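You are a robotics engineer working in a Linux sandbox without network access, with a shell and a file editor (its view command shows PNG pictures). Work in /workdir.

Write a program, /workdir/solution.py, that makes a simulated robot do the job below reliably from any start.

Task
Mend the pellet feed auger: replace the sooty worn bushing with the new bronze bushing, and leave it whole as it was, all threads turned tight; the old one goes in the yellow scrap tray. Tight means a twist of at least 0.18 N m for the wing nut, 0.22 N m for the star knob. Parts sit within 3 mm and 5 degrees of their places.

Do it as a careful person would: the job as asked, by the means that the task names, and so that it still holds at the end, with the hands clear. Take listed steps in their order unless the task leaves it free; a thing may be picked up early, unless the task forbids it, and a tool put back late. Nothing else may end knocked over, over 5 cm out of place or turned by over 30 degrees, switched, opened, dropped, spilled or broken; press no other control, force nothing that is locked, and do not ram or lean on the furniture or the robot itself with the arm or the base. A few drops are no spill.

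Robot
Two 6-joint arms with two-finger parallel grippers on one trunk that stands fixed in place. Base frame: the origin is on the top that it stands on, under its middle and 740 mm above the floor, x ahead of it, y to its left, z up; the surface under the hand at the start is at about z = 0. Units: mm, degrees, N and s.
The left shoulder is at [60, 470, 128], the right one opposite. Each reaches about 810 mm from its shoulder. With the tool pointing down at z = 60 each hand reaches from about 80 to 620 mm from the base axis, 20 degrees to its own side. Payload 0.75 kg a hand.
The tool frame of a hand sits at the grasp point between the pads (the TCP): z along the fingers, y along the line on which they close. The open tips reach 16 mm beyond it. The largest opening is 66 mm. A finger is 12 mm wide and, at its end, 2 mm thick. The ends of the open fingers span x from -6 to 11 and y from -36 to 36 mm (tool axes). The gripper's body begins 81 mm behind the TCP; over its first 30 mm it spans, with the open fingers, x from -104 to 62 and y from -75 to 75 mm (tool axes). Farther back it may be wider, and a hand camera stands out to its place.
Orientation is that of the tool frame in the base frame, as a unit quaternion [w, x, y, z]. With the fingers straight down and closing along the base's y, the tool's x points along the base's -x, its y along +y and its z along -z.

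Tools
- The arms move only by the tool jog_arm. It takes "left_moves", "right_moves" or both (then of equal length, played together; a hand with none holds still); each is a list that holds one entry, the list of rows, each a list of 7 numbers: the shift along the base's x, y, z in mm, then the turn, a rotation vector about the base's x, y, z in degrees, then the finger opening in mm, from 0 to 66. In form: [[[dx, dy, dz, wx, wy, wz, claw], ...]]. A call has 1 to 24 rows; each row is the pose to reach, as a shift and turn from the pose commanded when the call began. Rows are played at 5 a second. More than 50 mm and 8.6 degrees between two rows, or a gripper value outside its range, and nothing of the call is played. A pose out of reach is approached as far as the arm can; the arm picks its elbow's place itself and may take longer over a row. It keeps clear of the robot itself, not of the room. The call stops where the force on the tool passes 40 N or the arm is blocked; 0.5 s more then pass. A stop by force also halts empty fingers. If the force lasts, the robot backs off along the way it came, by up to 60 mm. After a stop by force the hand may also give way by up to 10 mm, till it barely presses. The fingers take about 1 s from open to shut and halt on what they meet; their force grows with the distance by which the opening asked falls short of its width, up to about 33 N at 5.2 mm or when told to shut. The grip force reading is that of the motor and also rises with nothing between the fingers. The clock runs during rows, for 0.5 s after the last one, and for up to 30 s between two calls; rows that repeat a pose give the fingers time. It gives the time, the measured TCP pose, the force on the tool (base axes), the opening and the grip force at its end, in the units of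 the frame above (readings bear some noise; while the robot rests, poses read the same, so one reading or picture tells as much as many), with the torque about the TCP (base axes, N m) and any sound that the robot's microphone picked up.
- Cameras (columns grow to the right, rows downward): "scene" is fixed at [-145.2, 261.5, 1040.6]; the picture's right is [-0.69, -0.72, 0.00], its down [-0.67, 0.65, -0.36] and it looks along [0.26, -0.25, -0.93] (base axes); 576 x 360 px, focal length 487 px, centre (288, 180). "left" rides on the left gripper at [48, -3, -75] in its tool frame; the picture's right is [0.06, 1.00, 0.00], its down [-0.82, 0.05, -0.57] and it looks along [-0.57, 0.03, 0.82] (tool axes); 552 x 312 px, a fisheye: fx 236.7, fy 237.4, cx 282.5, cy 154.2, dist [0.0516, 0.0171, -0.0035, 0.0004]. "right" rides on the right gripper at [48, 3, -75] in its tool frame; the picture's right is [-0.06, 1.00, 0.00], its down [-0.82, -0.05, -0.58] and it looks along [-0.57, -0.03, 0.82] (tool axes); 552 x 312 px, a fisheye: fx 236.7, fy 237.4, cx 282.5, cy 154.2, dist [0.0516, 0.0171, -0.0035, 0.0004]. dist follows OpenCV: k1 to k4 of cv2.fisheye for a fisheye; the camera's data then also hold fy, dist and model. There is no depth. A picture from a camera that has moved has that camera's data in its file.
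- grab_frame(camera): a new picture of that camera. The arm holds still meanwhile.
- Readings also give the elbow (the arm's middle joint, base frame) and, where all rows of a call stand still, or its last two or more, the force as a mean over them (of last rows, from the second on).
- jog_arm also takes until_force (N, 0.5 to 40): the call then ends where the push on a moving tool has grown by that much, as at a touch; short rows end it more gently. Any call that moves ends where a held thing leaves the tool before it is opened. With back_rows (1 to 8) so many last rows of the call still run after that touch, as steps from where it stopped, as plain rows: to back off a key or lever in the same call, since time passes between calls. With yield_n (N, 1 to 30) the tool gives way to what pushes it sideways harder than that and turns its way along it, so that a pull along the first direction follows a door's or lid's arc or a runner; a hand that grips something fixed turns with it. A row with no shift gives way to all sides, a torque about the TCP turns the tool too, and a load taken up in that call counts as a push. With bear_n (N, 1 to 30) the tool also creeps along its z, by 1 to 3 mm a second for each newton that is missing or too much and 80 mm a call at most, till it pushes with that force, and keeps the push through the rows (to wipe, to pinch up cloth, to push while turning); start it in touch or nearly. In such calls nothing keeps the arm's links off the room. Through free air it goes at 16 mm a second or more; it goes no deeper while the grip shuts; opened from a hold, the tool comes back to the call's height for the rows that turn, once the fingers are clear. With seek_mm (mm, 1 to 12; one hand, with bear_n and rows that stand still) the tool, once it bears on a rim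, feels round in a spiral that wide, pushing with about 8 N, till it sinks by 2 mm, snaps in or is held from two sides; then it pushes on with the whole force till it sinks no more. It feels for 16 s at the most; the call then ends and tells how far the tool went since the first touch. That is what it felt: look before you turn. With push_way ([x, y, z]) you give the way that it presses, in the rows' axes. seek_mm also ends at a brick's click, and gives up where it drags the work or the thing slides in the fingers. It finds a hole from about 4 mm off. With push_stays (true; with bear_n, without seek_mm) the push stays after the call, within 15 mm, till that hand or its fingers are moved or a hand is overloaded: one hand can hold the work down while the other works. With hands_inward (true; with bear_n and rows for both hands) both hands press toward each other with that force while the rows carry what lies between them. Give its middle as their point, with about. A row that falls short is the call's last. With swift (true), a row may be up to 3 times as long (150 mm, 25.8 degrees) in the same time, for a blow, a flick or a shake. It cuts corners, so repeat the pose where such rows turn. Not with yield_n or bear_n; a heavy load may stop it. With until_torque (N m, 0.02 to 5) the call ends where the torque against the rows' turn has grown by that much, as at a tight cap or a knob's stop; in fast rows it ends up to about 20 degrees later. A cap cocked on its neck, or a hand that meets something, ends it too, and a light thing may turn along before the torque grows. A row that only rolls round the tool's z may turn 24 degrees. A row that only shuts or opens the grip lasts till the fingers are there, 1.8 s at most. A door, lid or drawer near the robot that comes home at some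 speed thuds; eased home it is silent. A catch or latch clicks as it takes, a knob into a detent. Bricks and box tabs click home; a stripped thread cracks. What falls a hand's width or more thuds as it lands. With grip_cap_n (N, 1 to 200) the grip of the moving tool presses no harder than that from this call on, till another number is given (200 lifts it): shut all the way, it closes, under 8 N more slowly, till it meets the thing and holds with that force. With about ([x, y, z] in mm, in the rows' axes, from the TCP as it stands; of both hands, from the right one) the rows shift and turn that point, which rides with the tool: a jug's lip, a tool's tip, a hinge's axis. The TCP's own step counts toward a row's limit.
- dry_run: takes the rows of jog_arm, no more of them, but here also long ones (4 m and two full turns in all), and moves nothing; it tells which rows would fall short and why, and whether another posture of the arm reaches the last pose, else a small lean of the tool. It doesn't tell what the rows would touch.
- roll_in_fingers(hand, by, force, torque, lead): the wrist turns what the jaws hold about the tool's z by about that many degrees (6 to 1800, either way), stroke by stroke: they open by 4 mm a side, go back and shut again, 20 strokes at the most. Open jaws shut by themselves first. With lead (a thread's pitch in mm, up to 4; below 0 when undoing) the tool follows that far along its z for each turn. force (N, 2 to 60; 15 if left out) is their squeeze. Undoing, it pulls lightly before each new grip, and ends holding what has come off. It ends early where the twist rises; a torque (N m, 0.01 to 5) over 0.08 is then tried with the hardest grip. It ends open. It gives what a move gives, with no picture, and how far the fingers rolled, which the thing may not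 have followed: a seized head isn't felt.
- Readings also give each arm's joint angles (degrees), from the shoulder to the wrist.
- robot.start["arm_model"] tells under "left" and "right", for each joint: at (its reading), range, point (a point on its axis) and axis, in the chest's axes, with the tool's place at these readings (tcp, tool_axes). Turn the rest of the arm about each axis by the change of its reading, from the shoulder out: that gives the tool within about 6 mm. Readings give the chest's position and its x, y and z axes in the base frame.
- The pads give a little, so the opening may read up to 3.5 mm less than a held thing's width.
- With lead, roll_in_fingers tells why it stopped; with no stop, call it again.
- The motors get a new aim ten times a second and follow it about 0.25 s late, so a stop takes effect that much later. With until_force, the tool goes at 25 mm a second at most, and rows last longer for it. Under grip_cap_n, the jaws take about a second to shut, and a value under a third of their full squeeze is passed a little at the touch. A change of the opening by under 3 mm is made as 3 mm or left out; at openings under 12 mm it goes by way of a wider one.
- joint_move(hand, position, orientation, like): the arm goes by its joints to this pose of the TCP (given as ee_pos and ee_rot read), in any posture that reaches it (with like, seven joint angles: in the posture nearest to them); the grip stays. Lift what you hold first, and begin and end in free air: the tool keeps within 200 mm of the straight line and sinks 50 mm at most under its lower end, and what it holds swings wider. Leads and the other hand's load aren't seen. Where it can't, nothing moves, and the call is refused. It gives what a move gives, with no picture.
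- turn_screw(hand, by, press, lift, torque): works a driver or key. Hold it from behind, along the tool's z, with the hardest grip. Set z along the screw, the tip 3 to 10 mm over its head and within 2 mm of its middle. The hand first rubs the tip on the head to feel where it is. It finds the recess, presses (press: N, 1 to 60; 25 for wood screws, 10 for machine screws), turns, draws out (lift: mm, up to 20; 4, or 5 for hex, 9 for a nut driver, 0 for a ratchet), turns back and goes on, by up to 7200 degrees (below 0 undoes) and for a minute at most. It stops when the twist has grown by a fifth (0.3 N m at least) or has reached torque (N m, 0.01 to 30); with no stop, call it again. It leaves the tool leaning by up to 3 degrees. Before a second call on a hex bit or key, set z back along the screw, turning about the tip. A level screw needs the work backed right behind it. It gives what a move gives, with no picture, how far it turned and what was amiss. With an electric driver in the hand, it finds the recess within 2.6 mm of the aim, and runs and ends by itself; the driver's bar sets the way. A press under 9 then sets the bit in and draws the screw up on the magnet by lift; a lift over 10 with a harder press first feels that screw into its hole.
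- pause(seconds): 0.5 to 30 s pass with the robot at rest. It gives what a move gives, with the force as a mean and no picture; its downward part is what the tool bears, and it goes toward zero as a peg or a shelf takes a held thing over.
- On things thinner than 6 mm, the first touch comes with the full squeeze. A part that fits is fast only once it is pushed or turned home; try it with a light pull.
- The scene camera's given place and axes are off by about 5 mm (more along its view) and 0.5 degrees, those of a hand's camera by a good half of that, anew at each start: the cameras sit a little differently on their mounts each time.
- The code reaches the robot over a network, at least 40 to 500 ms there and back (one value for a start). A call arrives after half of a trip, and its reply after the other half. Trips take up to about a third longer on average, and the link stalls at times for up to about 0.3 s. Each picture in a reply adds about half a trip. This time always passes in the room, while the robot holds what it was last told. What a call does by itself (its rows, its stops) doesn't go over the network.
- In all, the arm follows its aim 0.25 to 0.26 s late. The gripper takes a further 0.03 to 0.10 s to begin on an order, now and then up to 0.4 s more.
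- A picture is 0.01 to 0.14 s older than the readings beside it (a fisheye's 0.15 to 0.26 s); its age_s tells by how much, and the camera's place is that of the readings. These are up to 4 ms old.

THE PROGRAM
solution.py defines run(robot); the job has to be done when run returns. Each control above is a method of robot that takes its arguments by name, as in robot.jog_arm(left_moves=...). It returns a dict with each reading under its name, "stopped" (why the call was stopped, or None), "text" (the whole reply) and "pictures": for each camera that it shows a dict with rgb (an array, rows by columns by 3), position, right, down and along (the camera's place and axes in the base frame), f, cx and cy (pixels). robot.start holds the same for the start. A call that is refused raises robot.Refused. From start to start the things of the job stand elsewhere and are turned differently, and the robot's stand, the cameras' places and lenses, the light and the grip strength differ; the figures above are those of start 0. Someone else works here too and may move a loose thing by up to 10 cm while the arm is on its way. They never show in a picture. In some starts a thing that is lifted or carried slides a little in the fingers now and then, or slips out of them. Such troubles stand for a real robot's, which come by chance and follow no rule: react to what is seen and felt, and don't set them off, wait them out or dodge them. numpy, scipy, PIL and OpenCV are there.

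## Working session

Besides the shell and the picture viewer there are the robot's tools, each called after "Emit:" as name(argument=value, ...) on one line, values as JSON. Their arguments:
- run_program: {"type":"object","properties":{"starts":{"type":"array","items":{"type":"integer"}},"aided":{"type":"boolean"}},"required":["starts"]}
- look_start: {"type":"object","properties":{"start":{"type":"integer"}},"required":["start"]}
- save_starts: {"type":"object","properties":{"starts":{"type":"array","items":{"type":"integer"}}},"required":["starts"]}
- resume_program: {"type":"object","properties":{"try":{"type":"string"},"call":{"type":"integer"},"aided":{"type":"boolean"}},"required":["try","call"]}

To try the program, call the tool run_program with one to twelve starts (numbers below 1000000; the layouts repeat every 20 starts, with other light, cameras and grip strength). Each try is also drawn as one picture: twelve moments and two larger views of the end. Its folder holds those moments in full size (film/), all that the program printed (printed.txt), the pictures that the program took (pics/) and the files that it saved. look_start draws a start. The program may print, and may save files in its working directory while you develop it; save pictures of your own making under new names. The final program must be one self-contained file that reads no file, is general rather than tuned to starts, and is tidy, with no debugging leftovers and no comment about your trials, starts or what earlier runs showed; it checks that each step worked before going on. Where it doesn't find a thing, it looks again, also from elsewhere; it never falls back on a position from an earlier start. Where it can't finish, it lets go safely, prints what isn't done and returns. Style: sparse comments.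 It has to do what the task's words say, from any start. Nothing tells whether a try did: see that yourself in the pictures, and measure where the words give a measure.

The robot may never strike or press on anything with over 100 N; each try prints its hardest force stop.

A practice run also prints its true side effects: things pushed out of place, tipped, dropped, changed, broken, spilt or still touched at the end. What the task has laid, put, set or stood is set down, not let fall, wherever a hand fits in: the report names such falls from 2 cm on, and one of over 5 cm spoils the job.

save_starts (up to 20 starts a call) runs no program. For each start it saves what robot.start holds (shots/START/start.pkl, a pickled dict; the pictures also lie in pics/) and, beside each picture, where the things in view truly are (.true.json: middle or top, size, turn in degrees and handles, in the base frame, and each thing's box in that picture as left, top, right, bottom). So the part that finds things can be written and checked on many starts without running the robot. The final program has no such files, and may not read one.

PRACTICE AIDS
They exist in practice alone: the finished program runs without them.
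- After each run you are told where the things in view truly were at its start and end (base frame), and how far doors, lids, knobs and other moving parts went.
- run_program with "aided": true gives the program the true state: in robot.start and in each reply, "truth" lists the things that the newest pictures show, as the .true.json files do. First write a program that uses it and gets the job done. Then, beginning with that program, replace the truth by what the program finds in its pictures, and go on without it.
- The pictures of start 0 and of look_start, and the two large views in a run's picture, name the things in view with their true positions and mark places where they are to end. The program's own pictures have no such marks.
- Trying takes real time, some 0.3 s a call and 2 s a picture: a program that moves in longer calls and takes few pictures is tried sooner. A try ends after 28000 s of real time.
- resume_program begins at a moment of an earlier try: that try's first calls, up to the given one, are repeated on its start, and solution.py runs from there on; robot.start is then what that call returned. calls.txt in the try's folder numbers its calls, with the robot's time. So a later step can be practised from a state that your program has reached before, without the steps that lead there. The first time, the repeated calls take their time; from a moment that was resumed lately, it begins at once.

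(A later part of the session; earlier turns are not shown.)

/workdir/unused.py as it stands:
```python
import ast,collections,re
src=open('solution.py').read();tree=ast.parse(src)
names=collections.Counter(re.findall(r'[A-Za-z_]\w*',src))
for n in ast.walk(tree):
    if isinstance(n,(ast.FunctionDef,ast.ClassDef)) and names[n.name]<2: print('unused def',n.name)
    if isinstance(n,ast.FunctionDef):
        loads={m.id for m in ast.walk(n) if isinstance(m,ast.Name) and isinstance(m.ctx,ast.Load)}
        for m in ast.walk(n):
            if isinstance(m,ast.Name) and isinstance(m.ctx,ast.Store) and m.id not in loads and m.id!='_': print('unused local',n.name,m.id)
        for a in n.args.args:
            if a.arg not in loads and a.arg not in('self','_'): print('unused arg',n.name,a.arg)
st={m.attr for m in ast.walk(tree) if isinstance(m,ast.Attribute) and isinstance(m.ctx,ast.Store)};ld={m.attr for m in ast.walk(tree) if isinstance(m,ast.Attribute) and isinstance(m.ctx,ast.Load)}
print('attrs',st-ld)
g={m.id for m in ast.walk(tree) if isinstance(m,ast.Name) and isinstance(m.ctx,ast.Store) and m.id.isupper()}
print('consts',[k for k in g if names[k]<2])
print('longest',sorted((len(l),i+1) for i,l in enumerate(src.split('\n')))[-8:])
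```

View /tmp/a.png

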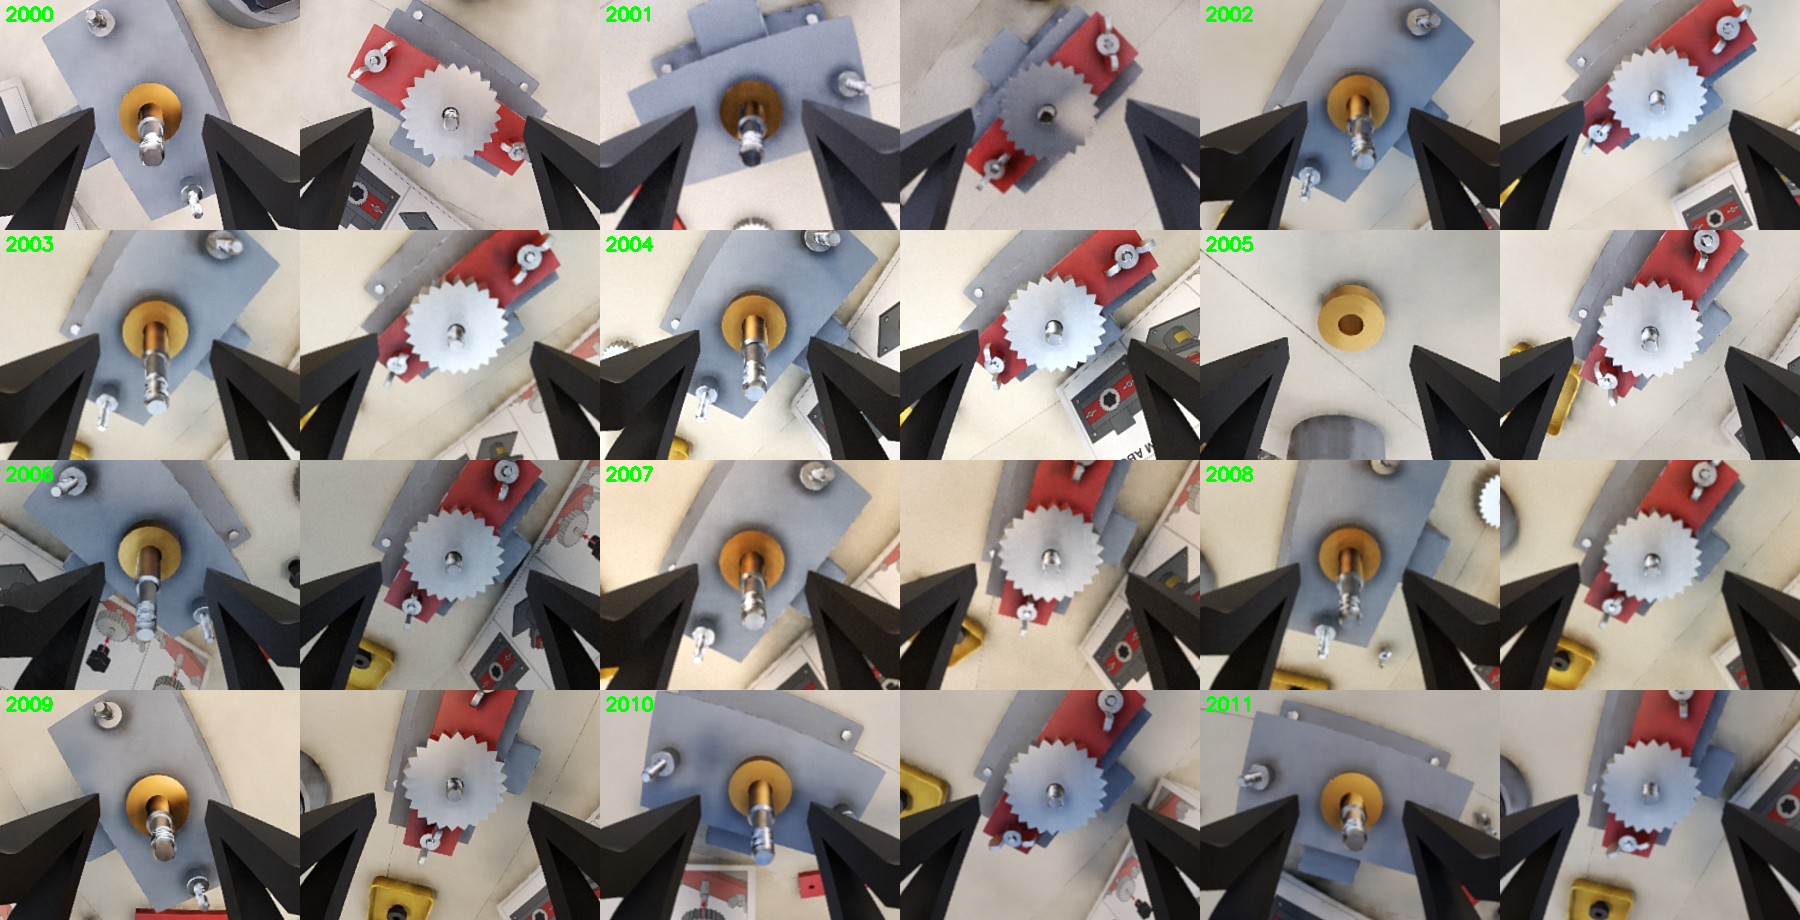

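Emit:
run_program(starts=[2012,2013,2014,2015,2016,2017,2018,2019,2020,2021,2032,2034])

```text
start 2012: the program ran to its end; ended at 1152 s after 598 calls; force stops 0; side effects: none; picture: runs/067_start2012/film.png
truly, at the start (base frame, mm): new bronze bushing middle [141.0, 191.0, 12.0], turned 27.0 degrees; retainer plate middle [135.0, 60.0, 111.0], turned -90.0 degrees; drive gear middle [135.0, 60.0, 143.0], turned -90.0 degrees; wing nut middle [135.0, 115.0, 126.0], turned -90.0 degrees; wing nut middle [135.0, 5.0, 126.0], turned -90.0 degrees; star knob middle [135.0, 60.0, 164.0], turned -90.0 degrees; sooty worn bushing middle [135.0, 60.0, 94.0], turned -90.0 degrees; yellow scrap tray inside top [130.0, -230.0, 4.0], turned -90.0 degrees; leaflet middle [361.0, 177.0, 133.0], turned -96.0 degrees; yellow scrap tray middle [130.0, -230.0, 13.0], turned -90.0 degrees
truly, at the end (base frame, mm): retainer plate middle [135.0, 59.0, 111.0], turned -90.0 degrees; drive gear middle [135.0, 60.0, 143.0], turned -90.0 degrees; wing nut middle [135.0, 115.0, 126.0], turned -56.0 degrees; wing nut middle [135.0, 5.0, 126.0], turned -70.0 degrees; star knob middle [135.0, 60.0, 164.0], turned 28.0 degrees; sooty worn bushing middle [130.0, -204.0, 16.0], turned -100.0 degrees; yellow scrap tray inside top [130.0, -230.0, 4.0], turned -90.0 degrees; enamel mug middle [500.0, 640.0, 40.0], turned 50.0 degrees; leaflet middle [361.0, 177.0, 133.0], turned -96.0 degrees
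The auger is mended and the worn bushing is in the tray.

start 2013: the program ran to its end; ended at 1131 s after 646 calls; force stops 0; side effects: none; picture: runs/067_start2013/film.png
truly, at the start (base frame, mm): new bronze bushing middle [364.0, 222.0, 12.0], turned 61.0 degrees; retainer plate middle [285.0, 110.0, 111.0], turned -90.0 degrees; drive gear middle [285.0, 110.0, 143.0], turned -90.0 degrees; wing nut middle [285.0, 165.0, 126.0], turned -90.0 degrees; wing nut middle [285.0, 55.0, 126.0], turned -90.0 degrees; star knob middle [285.0, 110.0, 164.0], turned -90.0 degrees; yellow scrap tray inside top [280.0, -180.0, 4.0], turned -90.0 degrees; leaflet middle [562.0, 78.0, 133.0], turned -96.0 degrees; yellow scrap tray middle [280.0, -180.0, 13.0], turned -90.0 degrees
truly, at the end (base frame, mm): retainer plate middle [284.0, 109.0, 111.0], turned -90.0 degrees; drive gear middle [285.0, 110.0, 143.0], turned -90.0 degrees; wing nut middle [285.0, 165.0, 126.0], turned -71.0 degrees; wing nut middle [285.0, 55.0, 126.0], turned -86.0 degrees; star knob middle [285.0, 110.0, 164.0], turned 61.0 degrees; sooty worn bushing middle [280.0, -146.0, 16.0], turned -19.0 degrees; yellow scrap tray inside top [280.0, -180.0, 4.0], turned -90.0 degrees
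Mishap: the tray is not where it was.
The auger is mended and the worn bushing is in the tray.

start 2014: the program ran to its end; ended at 1339 s after 693 calls; force stops 0; side effects: none; picture: runs/067_start2014/film.png
truly, at the start (base frame, mm): new bronze bushing middle [129.0, 98.0, 12.0], turned -89.0 degrees; retainer plate middle [235.0, 60.0, 111.0], turned -90.0 degrees; drive gear middle [235.0, 60.0, 143.0], turned -90.0 degrees; wing nut middle [235.0, 115.0, 126.0], turned -90.0 degrees; wing nut middle [235.0, 5.0, 126.0], turned -90.0 degrees; star knob middle [235.0, 60.0, 164.0], turned -90.0 degrees; yellow scrap tray inside top [166.0, -105.0, 4.0], turned -121.0 degrees; leaflet middle [434.0, 33.0, 133.0], turned -106.0 degrees; yellow scrap tray middle [166.0, -105.0, 13.0], turned -121.0 degrees
truly, at the end (base frame, mm): retainer plate middle [235.0, 60.0, 111.0], turned -90.0 degrees; drive gear middle [236.0, 60.0, 143.0], turned -90.0 degrees; wing nut middle [235.0, 115.0, 126.0], turned 107.0 degrees; wing nut middle [235.0, 5.0, 126.0], turned -100.0 degrees; star knob middle [235.0, 60.0, 164.0], turned 32.0 degrees; sooty worn bushing middle [156.0, -125.0, 16.0], turned -136.0 degrees; yellow scrap tray inside top [166.0, -105.0, 4.0], turned -121.0 degrees
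Mishap: the new bushing slipped out of the fingers.
The auger is mended and the worn bushing is in the tray.

start 2015: the program ran to its end; ended at 1494 s after 707 calls; force stops 0; side effects: none; picture: runs/067_start2015/film.png
truly, at the start (base frame, mm): new bronze bushing middle [233.0, -50.0, 12.0], turned -30.0 degrees; retainer plate middle [185.0, 110.0, 111.0], turned -90.0 degrees; drive gear middle [185.0, 110.0, 143.0], turned -90.0 degrees; wing nut middle [185.0, 165.0, 126.0], turned -90.0 degrees; wing nut middle [185.0, 55.0, 126.0], turned -90.0 degrees; star knob middle [185.0, 110.0, 164.0], turned -90.0 degrees; yellow scrap tray inside top [180.0, -180.0, 4.0], turned -90.0 degrees; leaflet middle [471.0, -8.0, 133.0], turned -101.0 degrees; yellow scrap tray middle [180.0, -180.0, 13.0], turned -90.0 degrees
truly, at the end (base frame, mm): retainer plate middle [185.0, 109.0, 111.0], turned 90.0 degrees; drive gear middle [185.0, 110.0, 143.0], turned -85.0 degrees; wing nut middle [185.0, 165.0, 126.0], turned -76.0 degrees; wing nut middle [185.0, 55.0, 126.0], turned -102.0 degrees; star knob middle [185.0, 110.0, 164.0], turned 30.0 degrees; sooty worn bushing middle [181.0, -149.0, 16.0], turned 75.0 degrees; yellow scrap tray inside top [180.0, -180.0, 4.0], turned -90.0 degrees
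Mishap: the new bushing slipped out of the fingers.
Mishap: the retainer plate is not where it was.
Mishap: the fingers are held up.
Mishap: the fingers are held up.
The auger is mended and the worn bushing is in the tray.

start 2016: the program ran to its end; ended at 1320 s after 602 calls; force stops 0; side effects: none; picture: runs/067_start2016/film.png
truly, at the start (base frame, mm): new bronze bushing middle [108.0, -15.0, 12.0], turned 96.0 degrees; retainer plate middle [285.0, 110.0, 111.0], turned -90.0 degrees; drive gear middle [285.0, 110.0, 143.0], turned -90.0 degrees; wing nut middle [285.0, 165.0, 126.0], turned -90.0 degrees; wing nut middle [285.0, 55.0, 126.0], turned -90.0 degrees; star knob middle [285.0, 110.0, 164.0], turned -90.0 degrees; yellow scrap tray inside top [280.0, -180.0, 4.0], turned -90.0 degrees; leaflet middle [474.0, 128.0, 133.0], turned -82.0 degrees; yellow scrap tray middle [280.0, -180.0, 13.0], turned -90.0 degrees
truly, at the end (base frame, mm): retainer plate middle [285.0, 111.0, 111.0], turned -90.0 degrees; drive gear middle [286.0, 110.0, 143.0], turned -90.0 degrees; wing nut middle [285.0, 165.0, 126.0], turned -62.0 degrees; wing nut middle [285.0, 55.0, 126.0], turned -85.0 degrees; star knob middle [285.0, 110.0, 164.0], turned 46.0 degrees; sooty worn bushing middle [280.0, -146.0, 16.0], turned 114.0 degrees; yellow scrap tray inside top [280.0, -180.0, 4.0], turned -90.0 degrees
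The auger is mended and the worn bushing is in the tray.

start 2017: the program ran to its end; ended at 1248 s after 621 calls; force stops 0; side effects: none; picture: runs/067_start2017/film.png
truly, at the start (base frame, mm): new bronze bushing middle [281.0, -33.0, 12.0], turned -115.0 degrees; retainer plate middle [185.0, 110.0, 111.0], turned -90.0 degrees; drive gear middle [185.0, 110.0, 143.0], turned -90.0 degrees; wing nut middle [185.0, 165.0, 126.0], turned -90.0 degrees; wing nut middle [185.0, 55.0, 126.0], turned -90.0 degrees; star knob middle [185.0, 110.0, 164.0], turned -90.0 degrees; yellow scrap tray inside top [180.0, -180.0, 4.0], turned -90.0 degrees; leaflet middle [429.0, 119.0, 133.0], turned -90.0 degrees; yellow scrap tray middle [180.0, -180.0, 13.0], turned -90.0 degrees
truly, at the end (base frame, mm): retainer plate middle [185.0, 110.0, 111.0], turned -90.0 degrees; drive gear middle [185.0, 110.0, 143.0], turned -90.0 degrees; wing nut middle [185.0, 165.0, 126.0], turned -73.0 degrees; wing nut middle [185.0, 55.0, 126.0], turned -102.0 degrees; star knob middle [185.0, 110.0, 164.0], turned -151.0 degrees; sooty worn bushing middle [179.0, -168.0, 16.0], turned 76.0 degrees; yellow scrap tray inside top [180.0, -180.0, 4.0], turned -90.0 degrees; leaflet middle [429.0, 119.0, 133.0], turned -90.0 degrees
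The auger is mended and the worn bushing is in the tray.

start 2018: the program ran to its end; ended at 1273 s after 702 calls; force stops 0; side effects: none; picture: runs/067_start2018/film.png
truly, at the start (base frame, mm): new bronze bushing middle [186.0, 8.0, 12.0], turned 169.0 degrees; retainer plate middle [285.0, 110.0, 111.0], turned -90.0 degrees; drive gear middle [285.0, 110.0, 143.0], turned -90.0 degrees; wing nut middle [285.0, 165.0, 126.0], turned -90.0 degrees; wing nut middle [285.0, 55.0, 126.0], turned -90.0 degrees; star knob middle [285.0, 110.0, 164.0], turned -90.0 degrees; yellow scrap tray inside top [280.0, -180.0, 4.0], turned -90.0 degrees; leaflet middle [510.0, 46.0, 133.0], turned -106.0 degrees; yellow scrap tray middle [280.0, -180.0, 13.0], turned -90.0 degrees
truly, at the end (base frame, mm): retainer plate middle [285.0, 110.0, 111.0], turned -90.0 degrees; drive gear middle [285.0, 109.0, 143.0], turned -90.0 degrees; wing nut middle [285.0, 165.0, 126.0], turned -74.0 degrees; wing nut middle [285.0, 55.0, 126.0], turned -50.0 degrees; star knob middle [285.0, 110.0, 164.0], turned 49.0 degrees; sooty worn bushing middle [281.0, -141.0, 16.0], turned 116.0 degrees; yellow scrap tray inside top [280.0, -180.0, 4.0], turned -90.0 degrees
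The auger is mended and the worn bushing is in the tray.

start 2019: the program ran to its end; ended at 1269 s after 579 calls; force stops 0; side effects: none; picture: runs/067_start2019/film.png
truly, at the start (base frame, mm): new bronze bushing middle [297.0, 37.0, 12.0], turned -171.0 degrees; retainer plate middle [185.0, 110.0, 111.0], turned -90.0 degrees; drive gear middle [185.0, 110.0, 143.0], turned -90.0 degrees; wing nut middle [185.0, 165.0, 126.0], turned -90.0 degrees; wing nut middle [185.0, 55.0, 126.0], turned -90.0 degrees; star knob middle [185.0, 110.0, 164.0], turned -90.0 degrees; yellow scrap tray inside top [180.0, -180.0, 4.0], turned -90.0 degrees; leaflet middle [469.0, 21.0, 133.0], turned -101.0 degrees; yellow scrap tray middle [180.0, -180.0, 13.0], turned -90.0 degrees
truly, at the end (base frame, mm): retainer plate middle [185.0, 110.0, 111.0], turned -90.0 degrees; drive gear middle [185.0, 110.0, 143.0], turned -90.0 degrees; wing nut middle [185.0, 165.0, 126.0], turned 93.0 degrees; wing nut middle [185.0, 55.0, 126.0], turned -104.0 degrees; star knob middle [185.0, 110.0, 164.0], turned 44.0 degrees; sooty worn bushing middle [181.0, -155.0, 16.0], turned -51.0 degrees; yellow scrap tray inside top [180.0, -180.0, 4.0], turned -90.0 degrees
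The auger is mended and the worn bushing is in the tray.

start 2020: the program ran to its end; ended at 1211 s after 629 calls; force stops 0; side effects: none; picture: runs/067_start2020/film.png
truly, at the start (base frame, mm): new bronze bushing middle [176.0, 203.0, 12.0], turned 128.0 degrees; retainer plate middle [135.0, 60.0, 111.0], turned -90.0 degrees; drive gear middle [135.0, 60.0, 143.0], turned -90.0 degrees; wing nut middle [135.0, 115.0, 126.0], turned -90.0 degrees; wing nut middle [135.0, 5.0, 126.0], turned -90.0 degrees; star knob middle [135.0, 60.0, 164.0], turned -90.0 degrees; yellow scrap tray inside top [130.0, -230.0, 4.0], turned -90.0 degrees; leaflet middle [380.0, 165.0, 133.0], turned -102.0 degrees; yellow scrap tray middle [130.0, -230.0, 13.0], turned -90.0 degrees
truly, at the end (base frame, mm): retainer plate middle [135.0, 59.0, 111.0], turned -90.0 degrees; drive gear middle [135.0, 59.0, 143.0], turned -90.0 degrees; wing nut middle [135.0, 115.0, 126.0], turned -14.0 degrees; wing nut middle [135.0, 5.0, 126.0], turned -26.0 degrees; star knob middle [135.0, 60.0, 164.0], turned 15.0 degrees; sooty worn bushing middle [131.0, -220.0, 16.0], turned -120.0 degrees; yellow scrap tray inside top [130.0, -230.0, 4.0], turned -90.0 degrees; enamel mug middle [500.0, 640.0, 40.0], turned 50.0 degrees; leaflet middle [380.0, 165.0, 133.0], turned -102.0 degrees
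The auger is mended and the worn bushing is in the tray.

start 2021: the program ran to its end; ended at 1137 s after 634 calls; force stops 0; side effects: none; picture: runs/067_start2021/film.png
truly, at the start (base frame, mm): new bronze bushing middle [286.0, -25.0, 12.0], turned 1.0 degrees; retainer plate middle [115.0, -110.0, 111.0], turned 90.0 degrees; drive gear middle [115.0, -110.0, 143.0], turned 90.0 degrees; wing nut middle [115.0, -165.0, 126.0], turned 90.0 degrees; wing nut middle [115.0, -55.0, 126.0], turned 90.0 degrees; star knob middle [115.0, -110.0, 164.0], turned 90.0 degrees; sooty worn bushing middle [115.0, -110.0, 94.0], turned 90.0 degrees; yellow scrap tray inside top [120.0, 180.0, 4.0], turned 90.0 degrees
truly, at the end (base frame, mm): new bronze bushing middle [114.0, -110.0, 94.0], turned -82.0 degrees; retainer plate middle [114.0, -111.0, 111.0], turned 90.0 degrees; drive gear middle [115.0, -109.0, 143.0], turned 90.0 degrees; wing nut middle [115.0, -165.0, 126.0], turned 93.0 degrees; wing nut middle [115.0, -55.0, 126.0], turned -76.0 degrees; star knob middle [115.0, -110.0, 164.0], turned -167.0 degrees; sooty worn bushing middle [120.0, 182.0, 16.0], turned 30.0 degrees; yellow scrap tray inside top [120.0, 180.0, 4.0], turned 90.0 degrees
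Mishap: the star knob is cocked on its thread.
The auger is mended and the worn bushing is in the tray.

start 2032: the program ran to its end; ended at 7367 s after 2366 calls; force stops 0; side effects: none; picture: runs/067_start2032/film.png
truly, at the start (base frame, mm): new bronze bushing middle [141.0, 191.0, 12.0], turned 27.0 degrees; retainer plate middle [135.0, 60.0, 111.0], turned -90.0 degrees; drive gear middle [135.0, 60.0, 143.0], turned -90.0 degrees; wing nut middle [135.0, 115.0, 126.0], turned -90.0 degrees; wing nut middle [135.0, 5.0, 126.0], turned -90.0 degrees; star knob middle [135.0, 60.0, 164.0], turned -90.0 degrees; yellow scrap tray inside top [130.0, -230.0, 4.0], turned -90.0 degrees; leaflet middle [361.0, 177.0, 133.0], turned -96.0 degrees; yellow scrap tray middle [130.0, -230.0, 13.0], turned -90.0 degrees
truly, at the end (base frame, mm): retainer plate middle [135.0, 59.0, 111.0], turned -91.0 degrees; wing nut middle [135.0, 115.0, 126.0], turned -30.0 degrees; wing nut middle [265.0, -205.0, 10.0], turned -151.0 degrees; star knob middle [209.0, 210.0, 15.0], turned -151.0 degrees; sooty worn bushing middle [132.0, -208.0, 16.0], turned -98.0 degrees; yellow scrap tray inside top [130.0, -230.0, 4.0], turned -90.0 degrees; leaflet middle [361.0, 177.0, 133.0], turned -96.0 degrees
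Mishap: the retainer plate slipped out of the fingers.
Mishap: the second wing nut is not where it was.
Mishap: the fingers missed the second wing nut.
Mishap: the second wing nut slipped out of the fingers.
Mishap: the fingers are held up.
Mishap: the second wing nut cannot be set upright.
Mishap: the second wing nut cannot be set upright.
Mishap: the second wing nut cannot be set upright.
Mishap: the second wing nut cannot be set upright.
Mishap: the fingers are held up.
Mishap: the second wing nut cannot be set upright.
Mishap: the second wing nut cannot be set upright.
Mishap: the second wing nut cannot be set upright.
Giving up, as the second wing nut cannot be set upright. Not done: fit the second wing nut; fit the drive gear; fit the star knob; clear the hands.

start 2034: the program ran to its end; ended at 1073 s after 605 calls; force stops 0; side effects: none; picture: runs/067_start2034/film.png
truly, at the start (base frame, mm): new bronze bushing middle [129.0, 98.0, 12.0], turned -89.0 degrees; retainer plate middle [235.0, 60.0, 111.0], turned -90.0 degrees; drive gear middle [235.0, 60.0, 143.0], turned -90.0 degrees; wing nut middle [235.0, 115.0, 126.0], turned -90.0 degrees; wing nut middle [235.0, 5.0, 126.0], turned -90.0 degrees; star knob middle [235.0, 60.0, 164.0], turned -90.0 degrees; yellow scrap tray inside top [166.0, -105.0, 4.0], turned -121.0 degrees; leaflet middle [434.0, 33.0, 133.0], turned -106.0 degrees; yellow scrap tray middle [166.0, -105.0, 13.0], turned -121.0 degrees
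truly, at the end (base frame, mm): retainer plate middle [236.0, 59.0, 111.0], turned -90.0 degrees; drive gear middle [235.0, 60.0, 143.0], turned -90.0 degrees; wing nut middle [235.0, 115.0, 126.0], turned -86.0 degrees; wing nut middle [235.0, 5.0, 126.0], turned -116.0 degrees; star knob middle [235.0, 60.0, 164.0], turned 30.0 degrees; sooty worn bushing middle [184.0, -101.0, 16.0], turned -151.0 degrees; yellow scrap tray inside top [166.0, -105.0, 4.0], turned -121.0 degrees; enamel mug middle [600.0, 640.0, 40.0], turned 50.0 degrees
The auger is mended and the worn bushing is in the tray.
```

```bash
cd /workdir; ls runs/067_start2032/pics | wc -l; ls runs/067_start2032/pics/*scene.png; ls runs/067_start2032/film; ls runs/067_start2032/pics/*right.png | wc -l
```

```text
570
runs/067_start2032/pics/000_scene.png
runs/067_start2032/pics/006_scene.png
00_0s.png
01_107s.png
02_289s.png
03_689s.png
04_1091s.png
05_1705s.png
06_2636s.png
07_3276s.png
08_4049s.png
09_4977s.png
10_6116s.png
11_7367s.png
131
```

View /workdir/runs/067_start2032/film.png

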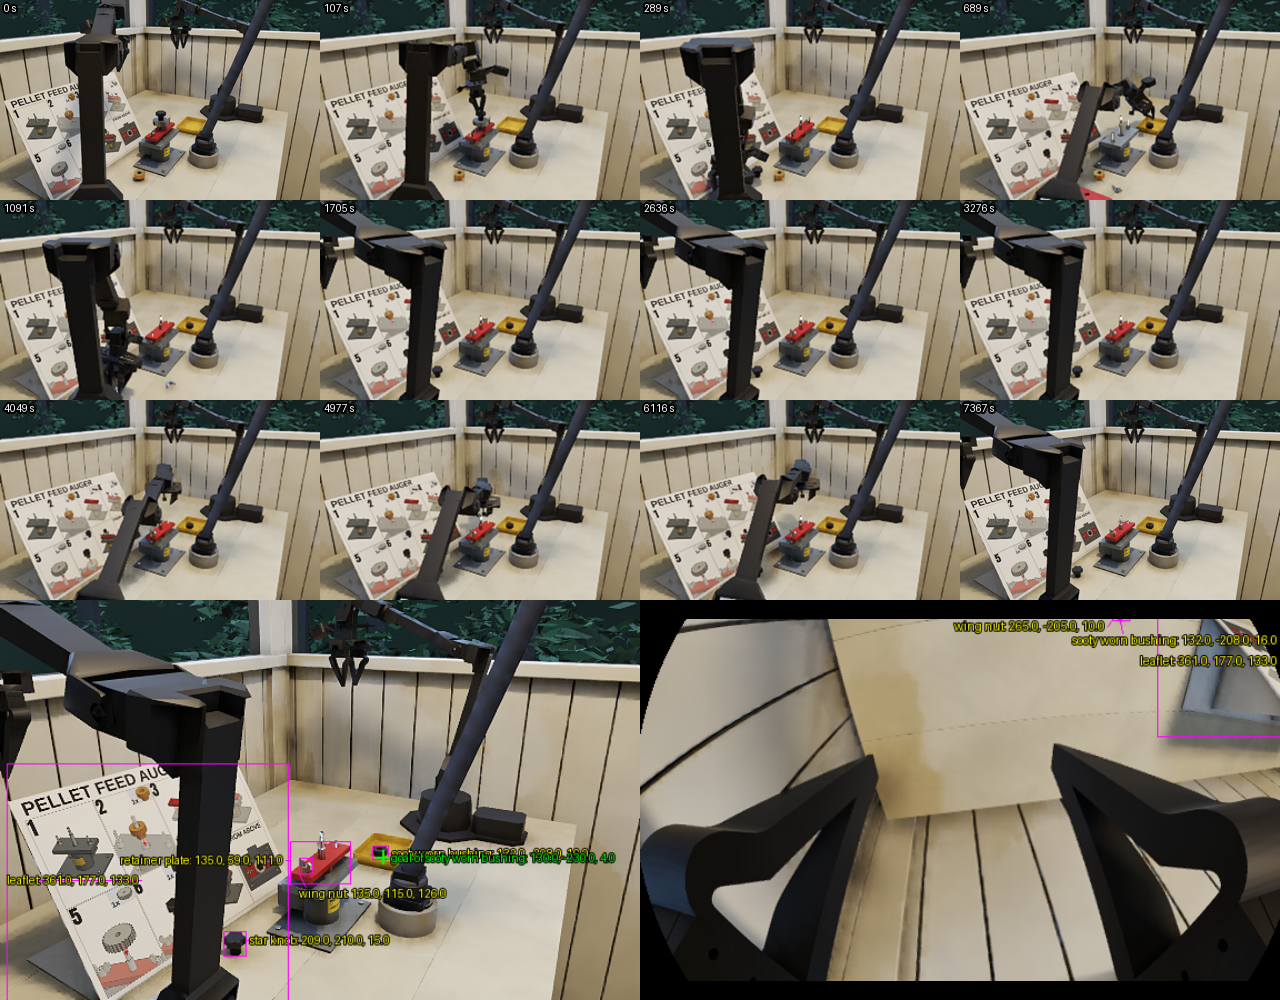

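```bash
cd /workdir && cmp solution.py old/solution_066.py && echo same && wc -l solution.py && python3 unused.py; ls; ls src; grep -n "open(\|pickle\|truth\|cfg" solution.py | head
```

```text
same
2178 solution.py
unused arg edges eye
unused arg edges step
unused arg hides eye
unused arg hides skin
unused arg edges step
unused arg hides skin
attrs set()
consts []
longest [(144, 1438), (144, 1671), (145, 1100), (145, 1493), (145, 1674), (148, 1490), (149, 1532), (151, 1101)]
__pycache__
a.py
build.sh
cals.pkl
cands.pkl
cfg.py
collect.py
dev.py
dev_drop.py
dev_drop2.py
ed.py
exp_body.py
feats.pkl
fric.py
fric2.py
groups.pkl
kin.py
lib.py
mkset.py
mkset2.py
mkset3.py
mont.py
old
p1.txt
p2.txt
pairs.pkl
pics
plansim.py
probe.py
rec0.pkl
rec1.pkl
runs
shapefit.py
shots
show.py
slides.py
solution.py
src
start0
stub.py
t1.py
t10.py
t11.py
t12.py
t13.py
t14.py
t15.py
t16.py
t17.py
t18.py
t19.py
t2.py
t20.py
t21.py
t22.py
t23.py
t24.py
t25.py
t26.py
t27.py
t28.py
t29.py
t3.py
t30.py
t31.py
t32.py
t33.py
t34.py
t35.py
t36.py
t37.py
t38.py
t39.py
t4.py
t40.py
t41.py
t42.py
t43.py
t44.py
t45.py
t46.py
t47.py
t48.py
t49.py
t5.py
t50.py
t51.py
t52.py
t53.py
t54.py
t55.py
t56.py
t57.py
t6.py
t7.py
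t8.py
t9.py
t_a.py
t_blob.py
t_find.py
t_map.py
t_plain.py
tr.sh
trace.txt
tv.sh
tw.sh
unused.py
vis.py
10_geom.py
20_vision.py
30_model.py
40_robot.py
50_plan.py
60_find.py
65_bench.py
70_job.py
80_run.py
```

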